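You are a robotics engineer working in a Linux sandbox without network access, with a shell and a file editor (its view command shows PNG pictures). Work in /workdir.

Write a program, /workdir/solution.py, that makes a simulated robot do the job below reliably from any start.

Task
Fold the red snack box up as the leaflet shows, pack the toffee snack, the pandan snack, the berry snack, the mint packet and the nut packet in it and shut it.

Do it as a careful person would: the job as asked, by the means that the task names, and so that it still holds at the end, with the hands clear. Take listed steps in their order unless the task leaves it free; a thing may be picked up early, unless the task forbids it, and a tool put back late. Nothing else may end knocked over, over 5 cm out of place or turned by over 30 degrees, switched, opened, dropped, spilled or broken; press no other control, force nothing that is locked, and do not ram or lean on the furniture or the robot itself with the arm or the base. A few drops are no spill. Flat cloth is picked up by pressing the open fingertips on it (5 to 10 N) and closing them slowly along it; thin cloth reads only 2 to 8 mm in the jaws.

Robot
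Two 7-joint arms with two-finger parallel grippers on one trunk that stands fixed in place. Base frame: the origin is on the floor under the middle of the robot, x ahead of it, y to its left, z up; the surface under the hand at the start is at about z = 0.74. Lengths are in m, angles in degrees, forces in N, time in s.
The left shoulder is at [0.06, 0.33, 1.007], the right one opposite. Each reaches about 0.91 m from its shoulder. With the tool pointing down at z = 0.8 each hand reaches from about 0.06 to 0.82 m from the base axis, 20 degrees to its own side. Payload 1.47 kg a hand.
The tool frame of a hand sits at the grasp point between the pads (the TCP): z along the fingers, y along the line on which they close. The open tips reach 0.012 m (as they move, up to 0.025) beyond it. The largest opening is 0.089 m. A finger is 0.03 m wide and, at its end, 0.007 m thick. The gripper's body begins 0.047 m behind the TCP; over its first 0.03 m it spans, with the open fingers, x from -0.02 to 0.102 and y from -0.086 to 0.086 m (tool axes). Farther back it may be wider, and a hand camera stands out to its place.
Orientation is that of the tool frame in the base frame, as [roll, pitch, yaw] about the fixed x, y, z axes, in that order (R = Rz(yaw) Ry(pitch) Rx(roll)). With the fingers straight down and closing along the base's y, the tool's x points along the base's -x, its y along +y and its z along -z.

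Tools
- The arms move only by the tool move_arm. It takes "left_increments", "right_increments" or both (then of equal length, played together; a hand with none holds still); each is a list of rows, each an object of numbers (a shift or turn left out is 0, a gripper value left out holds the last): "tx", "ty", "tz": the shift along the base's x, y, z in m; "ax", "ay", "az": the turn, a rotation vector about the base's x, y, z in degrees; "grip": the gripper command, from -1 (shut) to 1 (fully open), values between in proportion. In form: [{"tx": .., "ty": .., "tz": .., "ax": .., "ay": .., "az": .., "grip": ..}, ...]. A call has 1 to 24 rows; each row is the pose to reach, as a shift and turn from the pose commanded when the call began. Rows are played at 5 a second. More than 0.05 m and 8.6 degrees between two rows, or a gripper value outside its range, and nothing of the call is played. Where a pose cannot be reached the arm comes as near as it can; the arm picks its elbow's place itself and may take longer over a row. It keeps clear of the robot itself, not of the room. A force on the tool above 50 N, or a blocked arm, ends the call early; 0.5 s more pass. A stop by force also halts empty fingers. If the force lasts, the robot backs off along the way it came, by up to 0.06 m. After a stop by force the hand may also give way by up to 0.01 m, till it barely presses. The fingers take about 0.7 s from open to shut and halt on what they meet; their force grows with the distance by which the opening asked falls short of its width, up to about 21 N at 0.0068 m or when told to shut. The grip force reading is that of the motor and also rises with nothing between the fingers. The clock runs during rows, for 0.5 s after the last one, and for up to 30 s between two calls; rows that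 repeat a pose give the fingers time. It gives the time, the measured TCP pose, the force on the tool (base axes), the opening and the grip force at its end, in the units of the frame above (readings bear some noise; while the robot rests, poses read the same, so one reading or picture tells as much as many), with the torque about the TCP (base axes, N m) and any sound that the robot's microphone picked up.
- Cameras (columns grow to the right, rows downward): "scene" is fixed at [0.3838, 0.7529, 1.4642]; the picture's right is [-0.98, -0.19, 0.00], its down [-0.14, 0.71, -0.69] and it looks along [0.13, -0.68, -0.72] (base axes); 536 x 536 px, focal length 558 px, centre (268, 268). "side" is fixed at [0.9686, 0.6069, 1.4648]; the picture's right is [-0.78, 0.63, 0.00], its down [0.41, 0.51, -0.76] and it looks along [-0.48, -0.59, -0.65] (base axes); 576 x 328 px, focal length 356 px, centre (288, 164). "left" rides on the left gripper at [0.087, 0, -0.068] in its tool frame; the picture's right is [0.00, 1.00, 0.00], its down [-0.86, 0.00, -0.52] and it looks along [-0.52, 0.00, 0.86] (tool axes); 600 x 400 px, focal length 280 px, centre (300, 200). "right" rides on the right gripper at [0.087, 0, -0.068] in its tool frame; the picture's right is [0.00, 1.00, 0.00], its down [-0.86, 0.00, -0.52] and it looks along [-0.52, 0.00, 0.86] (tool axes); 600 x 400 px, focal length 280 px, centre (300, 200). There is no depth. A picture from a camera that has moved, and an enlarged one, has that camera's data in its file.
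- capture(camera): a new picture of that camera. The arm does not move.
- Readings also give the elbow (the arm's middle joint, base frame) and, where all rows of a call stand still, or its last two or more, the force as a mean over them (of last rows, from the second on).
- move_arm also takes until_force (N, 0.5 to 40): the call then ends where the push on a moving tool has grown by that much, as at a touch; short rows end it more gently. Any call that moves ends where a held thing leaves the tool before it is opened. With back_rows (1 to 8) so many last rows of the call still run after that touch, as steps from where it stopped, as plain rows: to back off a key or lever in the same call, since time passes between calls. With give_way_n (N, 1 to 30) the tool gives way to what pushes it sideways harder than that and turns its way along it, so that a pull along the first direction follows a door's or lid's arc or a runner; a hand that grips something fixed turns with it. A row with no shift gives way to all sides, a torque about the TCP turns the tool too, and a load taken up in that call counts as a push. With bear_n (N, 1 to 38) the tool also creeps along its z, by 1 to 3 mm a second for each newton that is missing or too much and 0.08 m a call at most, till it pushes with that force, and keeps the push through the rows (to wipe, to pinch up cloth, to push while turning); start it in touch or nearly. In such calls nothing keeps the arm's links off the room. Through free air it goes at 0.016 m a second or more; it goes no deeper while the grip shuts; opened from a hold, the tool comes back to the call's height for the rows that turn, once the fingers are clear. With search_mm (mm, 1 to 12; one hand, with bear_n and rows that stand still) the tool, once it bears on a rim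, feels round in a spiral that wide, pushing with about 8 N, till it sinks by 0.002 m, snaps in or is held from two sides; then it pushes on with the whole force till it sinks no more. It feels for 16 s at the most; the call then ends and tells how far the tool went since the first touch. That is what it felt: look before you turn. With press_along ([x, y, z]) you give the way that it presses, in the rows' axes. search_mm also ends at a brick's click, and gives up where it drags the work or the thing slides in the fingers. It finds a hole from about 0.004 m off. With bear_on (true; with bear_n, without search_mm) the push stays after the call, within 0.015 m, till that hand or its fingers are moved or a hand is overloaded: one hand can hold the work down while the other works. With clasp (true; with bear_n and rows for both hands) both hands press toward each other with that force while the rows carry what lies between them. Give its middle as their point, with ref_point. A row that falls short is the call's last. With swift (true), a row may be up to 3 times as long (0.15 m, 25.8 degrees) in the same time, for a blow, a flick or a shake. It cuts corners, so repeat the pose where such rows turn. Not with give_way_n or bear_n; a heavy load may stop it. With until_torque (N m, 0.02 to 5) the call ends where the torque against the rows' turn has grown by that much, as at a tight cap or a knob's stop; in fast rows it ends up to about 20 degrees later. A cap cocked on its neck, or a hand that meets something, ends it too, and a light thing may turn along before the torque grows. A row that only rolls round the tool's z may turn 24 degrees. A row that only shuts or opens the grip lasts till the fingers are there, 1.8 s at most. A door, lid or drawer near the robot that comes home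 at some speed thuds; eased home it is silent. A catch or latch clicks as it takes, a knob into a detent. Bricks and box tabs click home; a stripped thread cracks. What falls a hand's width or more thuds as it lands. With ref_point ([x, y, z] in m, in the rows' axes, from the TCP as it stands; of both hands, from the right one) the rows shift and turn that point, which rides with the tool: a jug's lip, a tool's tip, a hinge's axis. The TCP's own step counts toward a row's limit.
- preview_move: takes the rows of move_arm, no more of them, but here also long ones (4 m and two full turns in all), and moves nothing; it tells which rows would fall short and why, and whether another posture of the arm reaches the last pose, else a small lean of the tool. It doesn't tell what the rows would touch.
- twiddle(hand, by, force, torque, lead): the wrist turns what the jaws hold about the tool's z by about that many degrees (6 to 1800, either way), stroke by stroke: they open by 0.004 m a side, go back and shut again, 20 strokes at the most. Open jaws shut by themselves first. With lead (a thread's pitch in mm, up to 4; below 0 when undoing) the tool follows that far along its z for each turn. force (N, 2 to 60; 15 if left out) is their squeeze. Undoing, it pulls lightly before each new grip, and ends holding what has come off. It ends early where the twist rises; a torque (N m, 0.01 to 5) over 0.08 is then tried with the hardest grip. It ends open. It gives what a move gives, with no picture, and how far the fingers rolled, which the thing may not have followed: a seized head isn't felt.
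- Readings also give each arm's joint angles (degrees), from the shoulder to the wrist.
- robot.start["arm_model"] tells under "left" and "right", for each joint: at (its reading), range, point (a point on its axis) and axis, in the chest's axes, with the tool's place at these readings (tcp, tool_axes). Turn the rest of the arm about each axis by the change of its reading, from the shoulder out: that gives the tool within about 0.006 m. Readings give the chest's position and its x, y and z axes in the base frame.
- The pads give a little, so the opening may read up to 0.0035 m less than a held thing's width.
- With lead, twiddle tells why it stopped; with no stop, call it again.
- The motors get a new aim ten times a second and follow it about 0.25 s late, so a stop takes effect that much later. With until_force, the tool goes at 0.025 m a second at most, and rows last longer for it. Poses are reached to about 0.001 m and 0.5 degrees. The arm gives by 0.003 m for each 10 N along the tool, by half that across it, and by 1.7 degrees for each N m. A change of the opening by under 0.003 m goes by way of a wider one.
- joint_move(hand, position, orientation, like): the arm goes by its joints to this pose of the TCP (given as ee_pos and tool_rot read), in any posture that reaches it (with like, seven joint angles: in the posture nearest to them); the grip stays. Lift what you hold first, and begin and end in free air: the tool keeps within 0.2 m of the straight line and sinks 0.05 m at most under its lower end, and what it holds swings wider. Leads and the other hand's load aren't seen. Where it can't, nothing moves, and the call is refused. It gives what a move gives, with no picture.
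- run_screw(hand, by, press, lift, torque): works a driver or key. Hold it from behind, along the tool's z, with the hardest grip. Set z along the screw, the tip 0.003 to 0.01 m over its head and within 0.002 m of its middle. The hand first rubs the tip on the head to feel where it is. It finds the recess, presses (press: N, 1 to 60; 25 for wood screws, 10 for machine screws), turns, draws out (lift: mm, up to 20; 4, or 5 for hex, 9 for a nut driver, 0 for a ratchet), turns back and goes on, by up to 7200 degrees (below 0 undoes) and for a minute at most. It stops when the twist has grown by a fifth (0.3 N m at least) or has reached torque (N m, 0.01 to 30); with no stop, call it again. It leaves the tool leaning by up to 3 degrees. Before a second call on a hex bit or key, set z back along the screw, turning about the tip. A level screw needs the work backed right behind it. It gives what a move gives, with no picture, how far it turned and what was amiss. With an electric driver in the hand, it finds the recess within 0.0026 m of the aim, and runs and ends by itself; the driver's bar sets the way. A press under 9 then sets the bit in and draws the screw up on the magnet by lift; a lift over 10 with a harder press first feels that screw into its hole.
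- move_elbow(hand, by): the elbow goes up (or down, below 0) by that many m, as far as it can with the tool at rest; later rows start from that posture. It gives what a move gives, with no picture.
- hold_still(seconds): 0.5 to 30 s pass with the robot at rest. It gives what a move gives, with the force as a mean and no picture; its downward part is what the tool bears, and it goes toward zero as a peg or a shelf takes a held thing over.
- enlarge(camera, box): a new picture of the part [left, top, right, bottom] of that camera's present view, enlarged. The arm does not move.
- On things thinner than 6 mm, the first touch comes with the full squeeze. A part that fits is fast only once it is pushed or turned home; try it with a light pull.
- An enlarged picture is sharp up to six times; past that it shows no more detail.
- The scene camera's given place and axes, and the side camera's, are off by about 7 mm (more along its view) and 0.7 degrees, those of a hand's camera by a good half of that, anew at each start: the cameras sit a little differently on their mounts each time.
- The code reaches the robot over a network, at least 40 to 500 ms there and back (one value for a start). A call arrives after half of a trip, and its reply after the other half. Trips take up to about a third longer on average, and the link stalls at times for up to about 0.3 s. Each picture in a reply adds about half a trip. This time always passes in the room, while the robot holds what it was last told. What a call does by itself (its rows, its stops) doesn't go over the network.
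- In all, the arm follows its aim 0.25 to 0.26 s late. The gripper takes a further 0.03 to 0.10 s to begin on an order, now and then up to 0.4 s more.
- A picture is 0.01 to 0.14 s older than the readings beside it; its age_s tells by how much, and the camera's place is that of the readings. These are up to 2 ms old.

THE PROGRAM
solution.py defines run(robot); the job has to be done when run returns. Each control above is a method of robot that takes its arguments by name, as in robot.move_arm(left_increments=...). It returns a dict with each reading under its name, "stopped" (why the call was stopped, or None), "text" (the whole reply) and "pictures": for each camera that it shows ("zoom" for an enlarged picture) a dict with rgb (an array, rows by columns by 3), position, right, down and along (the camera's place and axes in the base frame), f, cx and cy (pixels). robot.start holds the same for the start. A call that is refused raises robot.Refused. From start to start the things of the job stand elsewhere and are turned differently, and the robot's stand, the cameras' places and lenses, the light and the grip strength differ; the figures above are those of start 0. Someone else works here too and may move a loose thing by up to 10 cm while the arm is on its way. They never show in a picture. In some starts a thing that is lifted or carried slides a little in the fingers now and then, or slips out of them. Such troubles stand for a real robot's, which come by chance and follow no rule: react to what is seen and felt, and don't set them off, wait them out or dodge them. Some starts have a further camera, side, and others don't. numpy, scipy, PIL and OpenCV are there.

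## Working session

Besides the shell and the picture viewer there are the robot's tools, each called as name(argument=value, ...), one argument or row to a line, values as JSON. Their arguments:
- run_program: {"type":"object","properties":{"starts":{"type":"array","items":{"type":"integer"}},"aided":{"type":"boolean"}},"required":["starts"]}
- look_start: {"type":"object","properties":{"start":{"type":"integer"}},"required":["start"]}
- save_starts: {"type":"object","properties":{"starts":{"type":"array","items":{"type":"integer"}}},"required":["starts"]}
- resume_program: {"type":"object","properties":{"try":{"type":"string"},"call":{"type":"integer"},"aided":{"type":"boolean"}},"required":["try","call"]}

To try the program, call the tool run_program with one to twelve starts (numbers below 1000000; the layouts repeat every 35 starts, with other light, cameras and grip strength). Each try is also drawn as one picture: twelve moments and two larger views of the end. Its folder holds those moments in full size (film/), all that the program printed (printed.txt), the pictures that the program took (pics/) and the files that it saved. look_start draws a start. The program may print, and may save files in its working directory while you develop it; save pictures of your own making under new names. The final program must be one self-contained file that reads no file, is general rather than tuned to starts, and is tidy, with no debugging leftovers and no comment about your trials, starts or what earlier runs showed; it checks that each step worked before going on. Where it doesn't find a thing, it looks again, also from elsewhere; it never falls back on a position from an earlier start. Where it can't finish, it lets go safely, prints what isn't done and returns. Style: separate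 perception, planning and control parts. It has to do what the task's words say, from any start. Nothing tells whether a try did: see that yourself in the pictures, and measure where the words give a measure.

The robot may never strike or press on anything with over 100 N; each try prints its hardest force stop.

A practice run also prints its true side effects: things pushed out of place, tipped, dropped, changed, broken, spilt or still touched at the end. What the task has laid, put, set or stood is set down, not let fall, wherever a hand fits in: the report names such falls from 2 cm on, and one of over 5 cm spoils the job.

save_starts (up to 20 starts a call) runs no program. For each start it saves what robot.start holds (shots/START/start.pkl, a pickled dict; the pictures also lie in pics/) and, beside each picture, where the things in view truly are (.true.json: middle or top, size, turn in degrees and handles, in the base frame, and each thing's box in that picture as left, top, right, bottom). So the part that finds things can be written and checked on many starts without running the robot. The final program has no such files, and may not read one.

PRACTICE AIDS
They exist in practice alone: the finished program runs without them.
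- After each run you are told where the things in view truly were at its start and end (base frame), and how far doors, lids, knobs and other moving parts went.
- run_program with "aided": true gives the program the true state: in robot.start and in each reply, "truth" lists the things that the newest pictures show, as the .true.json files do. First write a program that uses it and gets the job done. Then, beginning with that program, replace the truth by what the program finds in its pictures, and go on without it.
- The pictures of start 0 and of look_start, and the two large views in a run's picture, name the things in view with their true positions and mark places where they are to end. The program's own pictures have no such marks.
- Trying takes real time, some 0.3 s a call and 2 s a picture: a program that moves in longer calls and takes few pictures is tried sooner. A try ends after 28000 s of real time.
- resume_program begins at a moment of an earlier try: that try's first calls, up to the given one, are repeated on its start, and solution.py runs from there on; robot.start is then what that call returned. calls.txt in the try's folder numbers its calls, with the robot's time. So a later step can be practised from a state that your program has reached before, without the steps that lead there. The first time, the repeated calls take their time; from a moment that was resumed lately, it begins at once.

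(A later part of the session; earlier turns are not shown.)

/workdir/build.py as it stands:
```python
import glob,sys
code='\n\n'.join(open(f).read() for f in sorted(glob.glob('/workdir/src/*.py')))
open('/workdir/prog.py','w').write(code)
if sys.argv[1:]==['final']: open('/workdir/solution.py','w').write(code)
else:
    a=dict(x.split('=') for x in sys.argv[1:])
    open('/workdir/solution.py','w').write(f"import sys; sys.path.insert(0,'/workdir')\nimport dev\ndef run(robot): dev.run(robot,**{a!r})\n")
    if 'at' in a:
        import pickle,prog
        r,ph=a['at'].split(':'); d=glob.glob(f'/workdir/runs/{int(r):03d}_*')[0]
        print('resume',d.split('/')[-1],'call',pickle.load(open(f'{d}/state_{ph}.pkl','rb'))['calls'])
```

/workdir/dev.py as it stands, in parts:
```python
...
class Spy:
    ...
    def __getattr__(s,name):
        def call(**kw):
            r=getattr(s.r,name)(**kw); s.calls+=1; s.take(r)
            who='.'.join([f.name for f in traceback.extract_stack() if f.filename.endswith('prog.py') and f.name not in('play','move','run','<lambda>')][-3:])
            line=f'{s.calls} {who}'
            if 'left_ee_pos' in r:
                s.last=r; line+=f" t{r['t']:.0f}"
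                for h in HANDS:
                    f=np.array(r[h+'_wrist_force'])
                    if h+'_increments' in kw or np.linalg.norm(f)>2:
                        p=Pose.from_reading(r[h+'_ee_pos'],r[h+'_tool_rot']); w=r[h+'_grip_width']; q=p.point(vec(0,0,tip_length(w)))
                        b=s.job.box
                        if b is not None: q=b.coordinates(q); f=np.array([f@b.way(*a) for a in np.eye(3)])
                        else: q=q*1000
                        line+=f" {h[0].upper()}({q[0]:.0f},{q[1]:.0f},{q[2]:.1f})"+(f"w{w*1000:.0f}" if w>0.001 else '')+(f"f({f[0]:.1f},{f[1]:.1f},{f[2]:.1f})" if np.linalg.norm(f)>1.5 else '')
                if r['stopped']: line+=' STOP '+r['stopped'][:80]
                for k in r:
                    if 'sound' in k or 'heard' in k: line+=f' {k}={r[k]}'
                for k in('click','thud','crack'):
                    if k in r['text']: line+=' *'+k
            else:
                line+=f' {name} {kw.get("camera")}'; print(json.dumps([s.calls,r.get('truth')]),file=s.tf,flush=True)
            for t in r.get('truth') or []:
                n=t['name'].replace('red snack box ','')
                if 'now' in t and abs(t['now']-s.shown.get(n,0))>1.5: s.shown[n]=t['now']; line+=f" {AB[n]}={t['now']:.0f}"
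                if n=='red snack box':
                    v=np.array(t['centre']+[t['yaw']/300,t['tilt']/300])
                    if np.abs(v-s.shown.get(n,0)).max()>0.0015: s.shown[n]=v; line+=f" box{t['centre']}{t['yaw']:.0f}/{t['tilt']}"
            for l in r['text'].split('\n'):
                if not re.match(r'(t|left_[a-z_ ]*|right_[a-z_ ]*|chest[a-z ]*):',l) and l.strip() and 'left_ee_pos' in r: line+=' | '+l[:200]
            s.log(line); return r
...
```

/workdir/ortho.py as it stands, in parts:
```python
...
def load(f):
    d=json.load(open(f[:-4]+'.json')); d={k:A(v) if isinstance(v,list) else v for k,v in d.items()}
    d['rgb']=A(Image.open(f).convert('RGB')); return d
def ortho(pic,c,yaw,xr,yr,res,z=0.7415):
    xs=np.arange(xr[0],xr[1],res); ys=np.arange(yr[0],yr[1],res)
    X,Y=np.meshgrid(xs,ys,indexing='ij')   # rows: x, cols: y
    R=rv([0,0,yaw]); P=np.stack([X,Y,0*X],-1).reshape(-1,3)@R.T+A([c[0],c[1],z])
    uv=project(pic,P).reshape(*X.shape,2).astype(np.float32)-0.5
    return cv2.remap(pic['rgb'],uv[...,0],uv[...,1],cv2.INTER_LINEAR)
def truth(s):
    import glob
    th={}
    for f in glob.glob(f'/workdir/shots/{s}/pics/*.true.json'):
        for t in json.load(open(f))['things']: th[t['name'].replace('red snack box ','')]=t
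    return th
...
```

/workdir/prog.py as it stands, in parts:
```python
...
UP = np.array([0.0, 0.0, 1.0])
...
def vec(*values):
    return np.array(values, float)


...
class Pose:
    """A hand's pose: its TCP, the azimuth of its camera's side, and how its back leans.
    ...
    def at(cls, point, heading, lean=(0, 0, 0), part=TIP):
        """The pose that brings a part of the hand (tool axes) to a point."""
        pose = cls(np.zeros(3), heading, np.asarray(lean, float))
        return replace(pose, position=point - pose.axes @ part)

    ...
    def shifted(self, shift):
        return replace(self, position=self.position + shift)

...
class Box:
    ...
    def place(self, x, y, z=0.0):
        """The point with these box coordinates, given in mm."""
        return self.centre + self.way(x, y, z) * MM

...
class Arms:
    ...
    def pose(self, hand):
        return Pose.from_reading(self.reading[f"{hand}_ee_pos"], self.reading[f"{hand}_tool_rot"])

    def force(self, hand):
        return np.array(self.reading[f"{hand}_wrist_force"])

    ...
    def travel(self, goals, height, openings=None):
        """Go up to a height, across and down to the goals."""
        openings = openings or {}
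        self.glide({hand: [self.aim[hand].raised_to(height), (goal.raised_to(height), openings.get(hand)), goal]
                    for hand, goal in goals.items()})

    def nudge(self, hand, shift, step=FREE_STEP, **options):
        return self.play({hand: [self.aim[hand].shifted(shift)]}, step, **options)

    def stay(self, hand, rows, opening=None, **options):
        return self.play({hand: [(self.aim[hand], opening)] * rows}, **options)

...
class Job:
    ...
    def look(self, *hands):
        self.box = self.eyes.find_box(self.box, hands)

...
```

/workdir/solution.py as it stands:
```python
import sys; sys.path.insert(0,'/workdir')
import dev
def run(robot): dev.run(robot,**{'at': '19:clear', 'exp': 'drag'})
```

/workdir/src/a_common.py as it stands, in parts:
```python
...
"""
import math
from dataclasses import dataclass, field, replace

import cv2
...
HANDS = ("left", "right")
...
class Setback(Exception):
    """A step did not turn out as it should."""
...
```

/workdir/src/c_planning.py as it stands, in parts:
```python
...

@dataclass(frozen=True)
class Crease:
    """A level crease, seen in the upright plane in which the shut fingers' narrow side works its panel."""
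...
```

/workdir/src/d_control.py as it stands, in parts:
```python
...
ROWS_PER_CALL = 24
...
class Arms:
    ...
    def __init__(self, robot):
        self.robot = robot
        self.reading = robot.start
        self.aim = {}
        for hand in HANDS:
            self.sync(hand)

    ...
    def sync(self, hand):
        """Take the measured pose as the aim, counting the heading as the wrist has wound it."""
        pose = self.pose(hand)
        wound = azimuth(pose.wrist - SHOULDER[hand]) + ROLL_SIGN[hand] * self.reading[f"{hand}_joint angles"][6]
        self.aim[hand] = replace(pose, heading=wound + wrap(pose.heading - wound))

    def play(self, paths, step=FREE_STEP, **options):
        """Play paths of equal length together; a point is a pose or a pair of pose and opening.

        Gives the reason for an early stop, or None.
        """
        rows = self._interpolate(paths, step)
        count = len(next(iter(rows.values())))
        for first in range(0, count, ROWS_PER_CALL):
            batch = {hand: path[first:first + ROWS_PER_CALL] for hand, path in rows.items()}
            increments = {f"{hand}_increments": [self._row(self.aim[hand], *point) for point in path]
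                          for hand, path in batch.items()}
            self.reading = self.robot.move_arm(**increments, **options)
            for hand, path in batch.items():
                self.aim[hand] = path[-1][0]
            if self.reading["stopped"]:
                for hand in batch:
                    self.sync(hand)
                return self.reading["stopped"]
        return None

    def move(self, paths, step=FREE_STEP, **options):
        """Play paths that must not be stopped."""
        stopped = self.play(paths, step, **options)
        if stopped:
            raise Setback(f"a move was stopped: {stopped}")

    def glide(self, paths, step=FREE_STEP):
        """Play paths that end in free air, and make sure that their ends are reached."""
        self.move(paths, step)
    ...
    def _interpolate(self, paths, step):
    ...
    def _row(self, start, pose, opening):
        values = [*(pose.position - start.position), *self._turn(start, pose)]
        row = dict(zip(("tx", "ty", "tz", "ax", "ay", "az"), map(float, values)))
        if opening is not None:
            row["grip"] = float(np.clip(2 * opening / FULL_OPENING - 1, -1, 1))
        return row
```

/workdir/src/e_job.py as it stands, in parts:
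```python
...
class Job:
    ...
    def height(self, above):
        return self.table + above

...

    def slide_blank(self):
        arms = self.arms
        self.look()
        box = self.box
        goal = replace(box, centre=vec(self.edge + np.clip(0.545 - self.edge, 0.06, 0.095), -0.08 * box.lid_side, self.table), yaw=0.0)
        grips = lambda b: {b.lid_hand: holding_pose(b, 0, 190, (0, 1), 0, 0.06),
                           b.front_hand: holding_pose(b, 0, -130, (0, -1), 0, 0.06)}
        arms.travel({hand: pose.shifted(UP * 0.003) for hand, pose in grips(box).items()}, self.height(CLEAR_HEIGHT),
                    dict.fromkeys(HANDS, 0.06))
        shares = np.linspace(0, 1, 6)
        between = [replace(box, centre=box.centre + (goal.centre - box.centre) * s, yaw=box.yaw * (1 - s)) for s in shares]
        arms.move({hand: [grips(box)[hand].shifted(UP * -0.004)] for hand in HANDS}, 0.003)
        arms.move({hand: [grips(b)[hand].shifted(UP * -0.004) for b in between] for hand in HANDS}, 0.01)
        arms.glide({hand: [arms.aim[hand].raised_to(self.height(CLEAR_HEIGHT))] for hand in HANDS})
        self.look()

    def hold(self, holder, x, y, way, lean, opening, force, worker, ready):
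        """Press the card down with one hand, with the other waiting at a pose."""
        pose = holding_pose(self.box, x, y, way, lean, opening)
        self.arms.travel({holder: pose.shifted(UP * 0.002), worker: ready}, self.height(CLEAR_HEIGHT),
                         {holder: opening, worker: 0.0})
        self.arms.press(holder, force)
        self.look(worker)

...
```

```bash
cd /workdir; cut -c1-330 runs/020_start3/trace.txt | head -24
```

```text
19 look capture scene
20 travel.glide t33 R(3,4,7.6)w61f(-0.0,-1.6,0.2) | right joints allow a turn about the tool's z of: [170.0, -240.0]
21 travel.glide t34 R(-1,-0,6.4)w61 | right joints allow a turn about the tool's z of: [170.0, -240.0]
22  t36 R(-1,-0,3.2)w61f(-2.7,-1.0,4.9) | right joints allow a turn about the tool's z of: [170.0, -240.0]
23 nudge t37 R(-29,3,3.4)w61f(2.8,-0.1,2.5) box[0.554, -0.011, 0.741]8/0 | right joints allow a turn about the tool's z of: [180.0, -240.0]
24 nudge t39 R(-27,31,2.7)w60f(-0.8,-1.8,7.0) box[0.553, -0.001, 0.741]8/0 | right joints allow a turn about the tool's z of: [170.0, -240.0]
25 nudge t42 R(-2,0,3.1)w60f(-2.6,2.3,6.2) box[0.572, -0.011, 0.741]8/0 | right joints allow a turn about the tool's z of: [170.0, -240.0]
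26 nudge t43 R(-1,-4,19.1)w60 | right joints allow a turn about the tool's z of: [170.0, -240.0]
27 look capture scene
28 travel.glide t45 R(0,2,7.7)w60 | right joints allow a turn about the tool's z of: [170.0, -240.0]
29 travel.glide t46 R(1,1,5.2)w60 | right joints allow a turn about the tool's z of: [170.0, -240.0]
30  t47 R(2,2,2.8)w61f(-4.3,-1.8,12.0) | right joints allow a turn about the tool's z of: [170.0, -240.0]
31 nudge t48 R(-5,2,3.5)w60f(-1.1,-0.0,2.4) STOP stopped in row 4 (right hand): the held thing left the tool; the commanded pose  box[0.563, -0.011, 0.741]8/0 | right joints allow a turn about the tool's z of: [170.0, -240.0] | stopped in row 4 (right hand): the held thing left the tool; the commanded pose is now the measured on
32 nudge t50 R(-1,34,3.3)w60 box[0.563, -0.007, 0.741]8/0 | right joints allow a turn about the tool's z of: [170.0, -240.0]
33 nudge t53 R(25,-2,3.4)w60f(-0.3,2.1,2.2) box[0.568, -0.01, 0.741]8/0 | right joints allow a turn about the tool's z of: [170.0, -230.0]
34 nudge t54 R(24,-3,22.4)w60 | right joints allow a turn about the tool's z of: [170.0, -230.0]
35 look capture scene
36 travel.glide t56 R(2,2,7.2) | right joints allow a turn about the tool's z of: [170.0, -240.0]
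37 travel.glide t57 R(-1,-1,5.4) | right joints allow a turn about the tool's z of: [170.0, -240.0]
38  t58 R(1,-1,2.9)f(-1.7,-0.6,8.3) | right joints allow a turn about the tool's z of: [170.0, -240.0]
39 nudge t60 R(-25,4,2.9)f(1.9,-0.9,7.7) box[0.554, -0.009, 0.741]8/0 | right joints allow a turn about the tool's z of: [180.0, -240.0]
40 nudge t62 R(-23,31,2.7)f(-1.3,-4.5,10.0) box[0.553, 0.008, 0.741]8/0 | right joints allow a turn about the tool's z of: [170.0, -240.0]
41 nudge t64 R(-1,4,2.7)f(-3.8,3.4,10.0) box[0.571, -0.005, 0.741]8/0 | right joints allow a turn about the tool's z of: [170.0, -240.0]
42 nudge t65 R(-1,-2,18.0) | right joints allow a turn about the tool's z of: [170.0, -240.0]
```

```bash
cd /workdir; sed -i "s/if not re.match(r'(t|left_/if 'allow a turn' not in l and not l.startswith('stopped') and not re.match(r'(t|left_/" dev.py; cat > exps.py <<'E'
from prog import *
def drag(job,spy):
    a=job.arms; h='right'; C=lambda: np.array(spy.truth['red snack box']['centre'])
    job.look(); c=job.box.place(0,40,3); p=Pose.at(c,0)
    a.travel({h:p.shifted(UP*0.003)},0.76,{h:0.0})
    for F,step in ((10,0.002),(10,0.02),(25,0.006),(25,0.02)):
        a.stay(h,5,bear_n=F); out=[]
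        for d in (vec(-.04,0,0),vec(.04,0,0)):
            c0=C(); p0=a.pose(h).position; s=a.nudge(h,d,step,bear_n=F)
            out.append(f'{np.round((C()-c0)[:2]*1000)}/{np.round((a.pose(h).position-p0)[:2]*1000)} f{a.force(h)} {s}')
        print(F,step,*out)
E
python build.py at=19:clear exp=drag
```

```text
resume 019_start3 call 18
```

resume_program(
  try="019_start3",
  call=18,
  aided=true,
)

```text
start 3: the program ran to its end; ended at 61 s after 16 calls; force stops 1, the hardest at 50 N; side effects: snack box is still touched; picture: runs/021_start3/film.png
truly, at the start (base frame, m): red snack box middle [0.57, -0.011, 0.741], turned 8.0 degrees; toffee snack middle [0.435, -0.213, 0.749], turned -6.0 degrees; red snack box inside top [0.57, -0.009, 0.743], turned 8.0 degrees; pandan snack middle [0.514, -0.358, 0.749], turned -91.0 degrees; berry snack middle [0.667, -0.256, 0.749], turned 157.0 degrees; mint packet middle [0.499, 0.465, 0.749], turned 154.0 degrees; nut packet middle [0.58, 0.44, 0.75], turned 95.0 degrees; red snack box left front ear middle [0.469, -0.134, 0.741], turned to -0.0 degrees (shut 90.0, open 0.0); red snack box left lid wing middle [0.432, 0.186, 0.741], turned to 0.0 degrees (shut 90.0, open 0.0); red snack box left back ear middle [0.437, 0.079, 0.741], turned to 0.0 degrees (shut 90.0, open 0.0); red snack box left side middle [0.453, -0.028, 0.741], turned to 0.0 degrees (shut 90.0, open 0.0); red snack box wall top middle [0.59, -0.147, 0.741], turned to -0.0 degrees (shut 90.0, open 0.0); red snack box inner wall middle [0.595, -0.176, 0.741], turned to -0.0 degrees (shut 90.0, open 0.0); red snack box front wall middle [0.586, -0.118, 0.741], turned to -0.0 degrees (shut 90.0, open 0.0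); red snack box lid middle [0.539, 0.198, 0.741], turned to 0.0 degrees (shut 90.0, open 0.0); red snack box back wall middle [0.554, 0.097, 0.741], turned to -0.0 degrees (shut 90.0, open 0.0)
truly, at the end (base frame, m): red snack box middle [0.557, -0.003, 0.741], turned 8.0 degrees; toffee snack middle [0.658, -0.36, 0.749], turned -89.0 degrees; red snack box inside top [0.557, -0.001, 0.743], turned 8.0 degrees; pandan snack middle [0.501, -0.43, 0.749], turned -90.0 degrees; berry snack middle [0.667, -0.256, 0.749], turned 157.0 degrees; mint packet middle [0.499, 0.465, 0.749], turned 154.0 degrees; nut packet middle [0.58, 0.44, 0.75], turned 95.0 degrees; red snack box back wall middle [0.543, 0.105, 0.741], turned to 0.0 degrees (shut 90.0, open 0.0); red snack box left side middle [0.44, -0.018, 0.742], turned to 0.5 degrees (shut 90.0, open 0.0); red snack box left back ear middle [0.426, 0.088, 0.742], turned to 0.6 degrees (shut 90.0, open 0.0); red snack box right side middle [0.674, 0.013, 0.742], turned to 0.5 degrees (shut 90.0, open 0.0); red snack box front wall middle [0.571, -0.11, 0.742], turned to 0.1 degrees (shut 90.0, open 0.0); red snack box right back ear middle [0.66, 0.119, 0.742], turned to 0.3 degrees (shut 90.0, open 0.0); red snack box wall top middle [0.575, -0.14, 0.742], turned to 0.0 degrees (shut 90.0, open 0.0); red snack box left front ear middle [0.454, -0.125, 0.742], turned to 0.2 degrees (shut 90.0, open 0.0); red snack box lid middle [0.529, 0.207, 0.741], turned to -0.0 degrees (shut 90.0, open 0.0)
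truly, parts that move: red snack box left front ear turns from 90 (shut) to 0 (open) degrees: -0 at the start, -0 to 0.3 on the way, 0.2 at the end; red snack box left lid wing turns from 90 (shut) to 0 (open) degrees: 0 at the start, 0 to 0 on the way, 0 at the end; red snack box left back ear turns from 90 (shut) to 0 (open) degrees: 0 at the start, 0 to 0.6 on the way, 0.6 at the end; red snack box left side turns from 90 (shut) to 0 (open) degrees: 0 at the start, 0 to 0.5 on the way, 0.5 at the end; red snack box wall top turns from 90 (shut) to 0 (open) degrees: -0 at the start, -0 to -0 on the way, 0 at the end; red snack box inner wall turns from 90 (shut) to 0 (open) degrees: -0 at the start, -0 to -0 on the way, -0 at the end; red snack box front wall turns from 90 (shut) to 0 (open) degrees: -0 at the start, -0 to 0.2 on the way, 0.1 at the end; red snack box lid turns from 90 (shut) to 0 (open) degrees: 0 at the start, -0.1 to 0 on the way, -0 at the end
10 0.002 [-24.   1.]/[-35.   1.] f[ 4.7 -0.1  9.5] None [24.  2.]/[34.  2.] f[-4.1 -0.3 10. ] None
10 0.02 [-20.   0.]/[-34.  -2.] f[ 4.  -0.6 11.1] None [23.  1.]/[35.  1.] f[-5.   0.2 10.7] None
25 0.006 [-21.   0.]/[-26.  -1.] f[ 9.1 -1.7 24.3] None [21.  4.]/[24.  4.] f[-10.4  -1.9  23.8] None
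25 0.02 [-19.  -2.]/[-28.  -4.] f[ 9.5  2.4 12.3] None [1. 0.]/[2. 1.] f[-1.6 -0.5  3.2] stopped in row 2 (right hand): the force on the tool passed its limit at 50 N (the readings are from after the stop); the commanded pose is now the measured one
```

```bash
cd /workdir; python - <<'E'
s=open('src/e_job.py').read()
a=s.index("    def slide_blank(self):"); b=s.index("    def hold(self")
s=s[:a]+'''    def slide_blank(self):
        """Drag the blank to the table's edge, stroke by stroke, since the fingertips slip on the card."""
        arms = self.arms
        self.look()
        goal = replace(self.box, centre=vec(self.edge + np.clip(0.545 - self.edge, 0.06, 0.095), -0.08 * self.box.lid_side, self.table), yaw=0.0)
        for _ in range(8):
            if blank_in_place(self.box, goal):
                return
            strokes = dragging_strokes(self.box, goal)
            arms.travel({hand: path[0].shifted(UP * 0.003) for hand, path in strokes.items()},
                        self.height(0.05), dict.fromkeys(HANDS, 0.0))
            arms.move({hand: [path[0]] * 4 + path for hand, path in strokes.items()}, 0.007, bear_n=18)
            arms.move({hand: [arms.aim[hand].shifted(UP * 0.06)] for hand in HANDS}, 0.02)
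            for hand in HANDS:
                arms.sync(hand)
            self.look()
        raise Setback("the blank does not slide into place")

'''+s[b:]
open('src/e_job.py','w').write(s)
s=open('src/c_planning.py').read()
s=s.replace('''@dataclass(frozen=True)
class Crease:''','''def blank_in_place(box, goal):
    miss = box.centre - goal.centre
    return abs(miss[0]) < 0.008 and abs(miss[1]) < 0.025 and abs(box.yaw - goal.yaw) < 2.0


def dragging_strokes(box, goal):
    """For each hand, a stroke that draws its end of the blank towards the goal.

    The card follows by about three quarters, so the stroke starts off the middle and goes too far.
    """
    spots = {box.lid_hand: 200, box.front_hand: -105}
    shifts = {hand: goal.place(0, y) - box.place(0, y) for hand, y in spots.items()}
    longest = max(np.linalg.norm(shift) for shift in shifts.values())
    scale = min(1.3 + 0.005 / longest, 1 + 0.035 / longest, 0.16 / longest)
    strokes = {}
    for hand, y in spots.items():
        heading = box.heading(0, y)
        start = box.place(0, y, 3) - shifts[hand] * scale * 0.12
        strokes[hand] = [Pose.at(start, heading), Pose.at(start + shifts[hand] * scale, heading)]
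    return strokes


@dataclass(frozen=True)
class Crease:''')
open('src/c_planning.py','w').write(s)
s=open('src/d_control.py').read()
a=s.index("        rows = self._interpolate(paths, step)\n"); b=s.index("    def move(self")
s=s[:a]+'''        rows = self._interpolate(paths, step)
        while any(rows.values()):
            batch = {hand: path[:ROWS_PER_CALL] for hand, path in rows.items()}
            increments = {f"{hand}_increments": [self._row(self.aim[hand], *point) for point in path]
                          for hand, path in batch.items()}
            self.reading = self.robot.move_arm(**increments, **options)
            stopped = self.reading["stopped"]
            for hand, path in batch.items():
                self.aim[hand] = path[-1][0]
                if stopped:
                    self.sync(hand)
            played = ROWS_PER_CALL
            if stopped:
                if self.carrying or "held thing left" not in stopped:
                    return stopped
                # Open fingers that come off the card are taken for a lost hold.
                played = int(re.search(r"row (\\d+)", stopped).group(1))
            rows = {hand: path[played:] for hand, path in rows.items()}
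            if stopped:
                rows = self._interpolate(rows, step)
        return None

'''+s[b:]
s=s.replace("        self.aim = {}\n","        self.aim = {}\n        self.carrying = False\n")
open('src/d_control.py','w').write(s)
s=open('src/a_common.py').read().replace("import math\n","import math\nimport re\n"); open('src/a_common.py','w').write(s)
E
python build.py at=19:clear to=far_side
```

```text
resume 019_start3 call 18
```

resume_program(
  try="019_start3",
  call=18,
  aided=true,
)

```text
start 3: the program ran to its end; ended at 124 s after 45 calls; force stops 0; side effects: none; picture: runs/022_start3/film.png
truly, at the start (base frame, m): red snack box middle [0.57, -0.011, 0.741], turned 8.0 degrees; toffee snack middle [0.435, -0.213, 0.749], turned -6.0 degrees; red snack box inside top [0.57, -0.009, 0.743], turned 8.0 degrees; pandan snack middle [0.514, -0.358, 0.749], turned -91.0 degrees; berry snack middle [0.667, -0.256, 0.749], turned 157.0 degrees; mint packet middle [0.499, 0.465, 0.749], turned 154.0 degrees; nut packet middle [0.58, 0.44, 0.75], turned 95.0 degrees; red snack box left front ear middle [0.469, -0.134, 0.741], turned to -0.0 degrees (shut 90.0, open 0.0); red snack box left lid wing middle [0.432, 0.186, 0.741], turned to 0.0 degrees (shut 90.0, open 0.0); red snack box left back ear middle [0.437, 0.079, 0.741], turned to 0.0 degrees (shut 90.0, open 0.0); red snack box left side middle [0.453, -0.028, 0.741], turned to 0.0 degrees (shut 90.0, open 0.0); red snack box wall top middle [0.59, -0.147, 0.741], turned to -0.0 degrees (shut 90.0, open 0.0); red snack box inner wall middle [0.595, -0.176, 0.741], turned to -0.0 degrees (shut 90.0, open 0.0); red snack box front wall middle [0.586,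 -0.118, 0.741], turned to -0.0 degrees (shut 90.0, open 0.0); red snack box lid middle [0.539, 0.198, 0.741], turned to 0.0 degrees (shut 90.0, open 0.0); red snack box back wall middle [0.554, 0.097, 0.741], turned to -0.0 degrees (shut 90.0, open 0.0)
truly, at the end (base frame, m): red snack box middle [0.466, -0.081, 0.741], turned 0.0 degrees; toffee snack middle [0.658, -0.36, 0.749], turned -89.0 degrees; pandan snack middle [0.501, -0.43, 0.749], turned -90.0 degrees; berry snack middle [0.667, -0.256, 0.749], turned 157.0 degrees; mint packet middle [0.499, 0.465, 0.749], turned 154.0 degrees; nut packet middle [0.58, 0.44, 0.75], turned 95.0 degrees; red snack box left side middle [0.367, -0.081, 0.767], turned to 73.5 degrees (shut 90.0, open 0.0); red snack box right side middle [0.565, -0.081, 0.767], turned to 73.8 degrees (shut 90.0, open 0.0); red snack box back wall middle [0.466, 0.027, 0.742], turned to 0.2 degrees (shut 90.0, open 0.0); red snack box front wall middle [0.466, -0.189, 0.742], turned to 0.1 degrees (shut 90.0, open 0.0); red snack box left back ear middle [0.367, 0.027, 0.767], turned to 0.0 degrees (shut 90.0, open 0.0); red snack box left front ear middle [0.367, -0.188, 0.767], turned to 0.1 degrees (shut 90.0, open 0.0); red snack box right back ear middle [0.565, 0.026, 0.767], turned to -0.0 degrees (shut 90.0, open 0.0); red snack box right front ear middle [0.565, -0.189, 0.767], turned to 0.2 degrees (shut 90.0, open 0.0); red snack box wall top middle [0.466, -0.219, 0.742], turned to 0.9 degrees (shut 90.0, open 0.0); red snack box inner wall middle [0.466, -0.249, 0.742], turned to -0.0 degrees (shut 90.0, open 0.0)
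truly, parts that move: red snack box left front ear turns from 90 (shut) to 0 (open) degrees: -0 at the start, -0 to 0.1 on the way, 0.1 at the end; red snack box left lid wing turns from 90 (shut) to 0 (open) degrees: 0 at the start, 0 to 0.4 on the way, 0.4 at the end; red snack box left back ear turns from 90 (shut) to 0 (open) degrees: 0 at the start, 0 to 0 on the way, 0 at the end; red snack box left side turns from 90 (shut) to 0 (open) degrees: 0 at the start, 0 to 128.4 on the way, 73.5 at the end; red snack box wall top turns from 90 (shut) to 0 (open) degrees: -0 at the start, -0 to 1 on the way, 0.9 at the end; red snack box inner wall turns from 90 (shut) to 0 (open) degrees: -0 at the start, -0 to -0 on the way, -0 at the end; red snack box front wall turns from 90 (shut) to 0 (open) degrees: -0 at the start, -0.1 to 0.2 on the way, 0.1 at the end; red snack box lid turns from 90 (shut) to 0 (open) degrees: 0 at the start, 0 to 0.1 on the way, 0.1 at the end
```

```bash
cd /workdir; cut -c1-400 runs/022_start3/trace.txt
```

```text
19 slide_blank.look capture scene
20 slide_blank.travel.glide t35 L(-30,197,126.4) R(-31,-200,67.8)
21 slide_blank.travel.glide t39 L(12,207,4.8) R(19,-95,7.4)
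22 slide_blank.travel.glide t41 R(19,-98,6.4)
23 slide_blank t47 L(-62,154,2.7)f(4.9,4.6,16.7) R(-92,-146,2.6)f(7.9,3.5,18.8) box[0.504, -0.06, 0.742]4/0
24 slide_blank t48 L(-79,143,2.6)f(5.9,3.9,16.9) R(-118,-156,2.5)f(7.2,3.2,18.4) box[0.487, -0.072, 0.742]2/0
25 slide_blank t50 L(-86,144,52.5) R(-129,-159,51.4) box[0.482, -0.074, 0.742]2/0
26 slide_blank.look capture scene
27 slide_blank.travel.glide t52 L(3,201,6.4) R(6,-102,7.8)
28 slide_blank.travel.glide t53 R(3,-105,5.5)
29 slide_blank t56 L(-5,193,2.8)f(5.1,5.1,15.7) R(-18,-111,2.6)f(7.3,-0.9,17.5) box[0.471, -0.08, 0.742]0/0
30 slide_blank t57 L(-13,196,52.4) R(-32,-114,51.8) box[0.466, -0.081, 0.742]0/0
31 slide_blank.look capture scene
32 hold.travel.glide t63 L(-111,73,95.5) R(13,-39,102.2)w75
33 hold.travel.glide t68 L(-176,-4,89.3) R(29,1,5.8)w75f(-1.0,-0.0,2.6)
34 hold.travel.glide t68 L(-175,0,90.3) R(25,-1,8.7)w75
35 hold.press.stay t70 R(25,-1,4.5)w78f(-5.6,-1.9,23.1)
36 near_side.hold.look capture left
37 near_side.hold.look capture scene
38 near_side.scoop.glide t72 L(-164,-1,-25.3) R(24,-1,4.5)w78f(-6.3,-1.7,22.9)
39 near_side.scoop.glide t73 L(-168,0,-26.0) R(24,-1,4.5)w78f(-6.1,-2.3,23.8)
40 near_side.scoop t77 L(-127,2,32.6)f(-3.3,-0.5,-1.4) R(25,-1,4.7)w78f(-3.7,-2.0,21.4) box[0.468, -0.081, 0.741]0/0 ls=62
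41 near_side.overfold t80 L(-82,0,27.6)f(-2.8,-0.8,3.8) R(25,-1,4.7)w78f(-2.3,-0.7,21.3) ls=128
42 near_side.overfold.wait t85 L(-81,0,27.5)f(-1.6,-0.2,3.1) R(25,-1,4.7)w78f(-2.2,-1.4,21.7)
43 near_side.overfold t87 L(-139,2,35.8) R(25,-1,4.6)w78f(-2.6,-2.0,21.3) ls=74
44 near_side.overfold.glide t88 L(-137,-0,96.5) R(25,-1,4.6)w78f(-2.4,-1.8,22.0)
45 near_side.overfold.glide t89 L(-136,-0,94.5) R(25,-1,4.6)w78f(-3.8,-1.6,20.6)
46 near_side.unpress t91 R(23,-0,11.0)w75f(0.9,0.0,1.3) STOP stopped in row 5 (right hand): the held thing left the tool; the commanded pose 
47 far_side.look capture scene
48 hold.travel.glide t94 L(-19,-1,7.2)w75 R(168,-0,95.5)
49 hold.travel.glide t95 L(-21,-0,9.8)w75
50 hold.press.stay t98 L(-21,1,5.8)w80f(-0.9,4.0,29.0)
51 far_side.hold.look capture right
52 far_side.hold.look capture scene
53 far_side.prise.glide t100 L(-22,1,5.7)w80f(-1.7,4.6,32.7) R(168,-1,2.7)
54 far_side.prise t101 L(-22,1,5.7)w80f(-1.4,4.5,32.3) R(166,-0,0.3)f(-0.5,-1.0,2.8)
55 far_side.prise t104 L(-22,1,5.8)w80f(-1.1,5.2,31.7) R(159,0,0.7)f(9.7,2.5,1.1)
56 far_side.prise t109 L(-23,0,5.7)w80f(-1.9,5.2,31.6) R(138,-1,42.7)f(7.4,-0.8,2.1) rs=52
57 far_side.prise t110 L(-23,0,5.7)w80f(-2.4,3.2,30.4) R(112,1,36.9)f(3.6,-0.2,0.5) rs=84
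58 far_side.overfold t113 L(-23,0,5.7)w80f(-2.6,4.5,31.2) R(81,0,34.6)f(2.8,0.7,0.5) rs=128
59 far_side.overfold.wait t117 L(-24,0,5.7)w80f(-2.1,3.2,32.0) R(80,-0,34.5)f(3.9,-0.2,0.6)
60 far_side.overfold t120 L(-23,0,5.5)w80f(-3.3,4.3,32.2) R(135,-1,40.1) rs=74
61 far_side.overfold.glide t122 L(-24,0,5.7)w81f(-3.2,4.2,32.2) R(136,1,95.7)
62 far_side.unpress t124 L(-24,4,15.8)w75f(0.7,-0.2,1.9) STOP stopped in row 5 (left hand): the held thing left the tool; the commanded pose i box[0.466, -0.081, 0.741]0/0
63  capture scene
```

```bash
cd /workdir; sed -i 's/played = int(re.search(r"row (\\d+)", stopped).group(1))/played = int(re.search(r"row (\\d+)", stopped).group(1)) - 1/' src/d_control.py; grep -n "played = int" src/d_control.py; python build.py at=22:far_side
```

```text
58:                played = int(re.search(r"row (\d+)", stopped).group(1)) - 1
resume 022_start3 call 62
```

resume_program(
  try="022_start3",
  call=62,
  aided=true,
)

```text
start 3: the program ran to its end; ended at 129 s after 3 calls; force stops 1, the hardest at 55 N; side effects: none; picture: runs/023_start3/film.png
truly, at the start (base frame, m): red snack box middle [0.57, -0.011, 0.741], turned 8.0 degrees; toffee snack middle [0.435, -0.213, 0.749], turned -6.0 degrees; red snack box inside top [0.57, -0.009, 0.743], turned 8.0 degrees; pandan snack middle [0.514, -0.358, 0.749], turned -91.0 degrees; berry snack middle [0.667, -0.256, 0.749], turned 157.0 degrees; mint packet middle [0.499, 0.465, 0.749], turned 154.0 degrees; nut packet middle [0.58, 0.44, 0.75], turned 95.0 degrees; red snack box left front ear middle [0.469, -0.134, 0.741], turned to -0.0 degrees (shut 90.0, open 0.0); red snack box left lid wing middle [0.432, 0.186, 0.741], turned to 0.0 degrees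 (shut 90.0, open 0.0); red snack box left back ear middle [0.437, 0.079, 0.741], turned to 0.0 degrees (shut 90.0, open 0.0); red snack box left side middle [0.453, -0.028, 0.741], turned to 0.0 degrees (shut 90.0, open 0.0); red snack box wall top middle [0.59, -0.147, 0.741], turned to -0.0 degrees (shut 90.0, open 0.0); red snack box inner wall middle [0.595, -0.176, 0.741], turned to -0.0 degrees (shut 90.0, open 0.0); red snack box front wall middle [0.586, -0.118, 0.741], turned to -0.0 degrees (shut 90.0, open 0.0); red snack box lid middle [0.539, 0.198, 0.741], turned to 0.0 degrees (shut 90.0, open 0.0); red snack box back wall middle [0.554, 0.097, 0.741], turned to -0.0 degrees (shut 90.0, open 0.0)
truly, at the end (base frame, m): red snack box middle [0.466, -0.081, 0.741], turned 0.0 degrees; toffee snack middle [0.658, -0.36, 0.749], turned -89.0 degrees; red snack box inside top [0.466, -0.079, 0.743], turned 0.0 degrees; pandan snack middle [0.501, -0.43, 0.749], turned -90.0 degrees; berry snack middle [0.667, -0.256, 0.749], turned 157.0 degrees; mint packet middle [0.499, 0.465, 0.749], turned 154.0 degrees; nut packet middle [0.58, 0.44, 0.75], turned 95.0 degrees; red snack box left side middle [0.367, -0.081, 0.767], turned to 73.5 degrees (shut 90.0, open 0.0); red snack box left back ear middle [0.367, 0.027, 0.767], turned to 0.0 degrees (shut 90.0, open 0.0); red snack box right side middle [0.565, -0.081, 0.767], turned to 73.8 degrees (shut 90.0, open 0.0); red snack box right front ear middle [0.565, -0.189, 0.767], turned to 0.2 degrees (shut 90.0, open 0.0); red snack box back wall middle [0.466, 0.027, 0.742], turned to 0.2 degrees (shut 90.0, open 0.0); red snack box front wall middle [0.466, -0.189, 0.742], turned to 0.1 degrees (shut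 90.0, open 0.0); red snack box wall top middle [0.466, -0.219, 0.742], turned to 0.9 degrees (shut 90.0, open 0.0); red snack box left front ear middle [0.367, -0.188, 0.767], turned to 0.1 degrees (shut 90.0, open 0.0); red snack box inner wall middle [0.466, -0.249, 0.742], turned to -0.0 degrees (shut 90.0, open 0.0)
truly, parts that move: red snack box left front ear turns from 90 (shut) to 0 (open) degrees: -0 at the start, -0 to 0.1 on the way, 0.1 at the end; red snack box left lid wing turns from 90 (shut) to 0 (open) degrees: 0 at the start, 0 to 0.4 on the way, 0.4 at the end; red snack box left back ear turns from 90 (shut) to 0 (open) degrees: 0 at the start, 0 to 0 on the way, 0 at the end; red snack box left side turns from 90 (shut) to 0 (open) degrees: 0 at the start, 0 to 128.4 on the way, 73.5 at the end; red snack box wall top turns from 90 (shut) to 0 (open) degrees: -0 at the start, -0 to 1 on the way, 0.9 at the end; red snack box inner wall turns from 90 (shut) to 0 (open) degrees: -0 at the start, -0 to -0 on the way, -0 at the end; red snack box front wall turns from 90 (shut) to 0 (open) degrees: -0 at the start, -0.1 to 0.2 on the way, 0.1 at the end; red snack box lid turns from 90 (shut) to 0 (open) degrees: 0 at the start, 0 to 0.1 on the way, 0.1 at the end
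SETBACK in front_ears a move was stopped: stopped in row 21 (left hand): the force on the tool passed its limit at 55 N (the readings are from after the stop) (hand on the other arm); the commanded pose is now the measured one
```

```bash
cd /workdir; cut -c1-300 runs/023_start3/trace.txt | grep -v "capture scene$"
```

```text
64 hold.travel.glide t129 L(-43,43,103.7)w75f(-1.8,-3.2,0.7) R(27,-51,102.7)f(3.3,-3.2,1.3) STOP stopped in row 21 (left hand): the force on the tool passed its limit at 55 N (t | stops so far: 1, the hardest at 55 N
SETBACK a move was stopped: stopped in row 21 (left hand): the force on the tool passed its limit at 55 N (the readings are from after the stop) (hand on the other arm); the commanded pose is now the measured one
```

```bash
cd /workdir; cat > t.py <<'E'
from ortho import *
ims=[]
for s in (0,1,6):
    d=pickle.load(open(f'shots/{s}/start.pkl','rb')); row=[]
    for cam in ('scene','side'):
        o=ortho(d['pictures'][cam],[0,0],0,(-0.1,0.5),(-0.6,0.6),0.003,z=0.74).copy()
        for x in (0,0.1,0.2,0.3): o[int((x+0.1)/0.003),::6]=(0,255,255)
        row.append(o)
    ims.append(np.hstack(row))
Image.fromarray(np.vstack(ims)).save('pics/a.jpg',quality=88)
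E
python t.py
```

```text
(no output)
```

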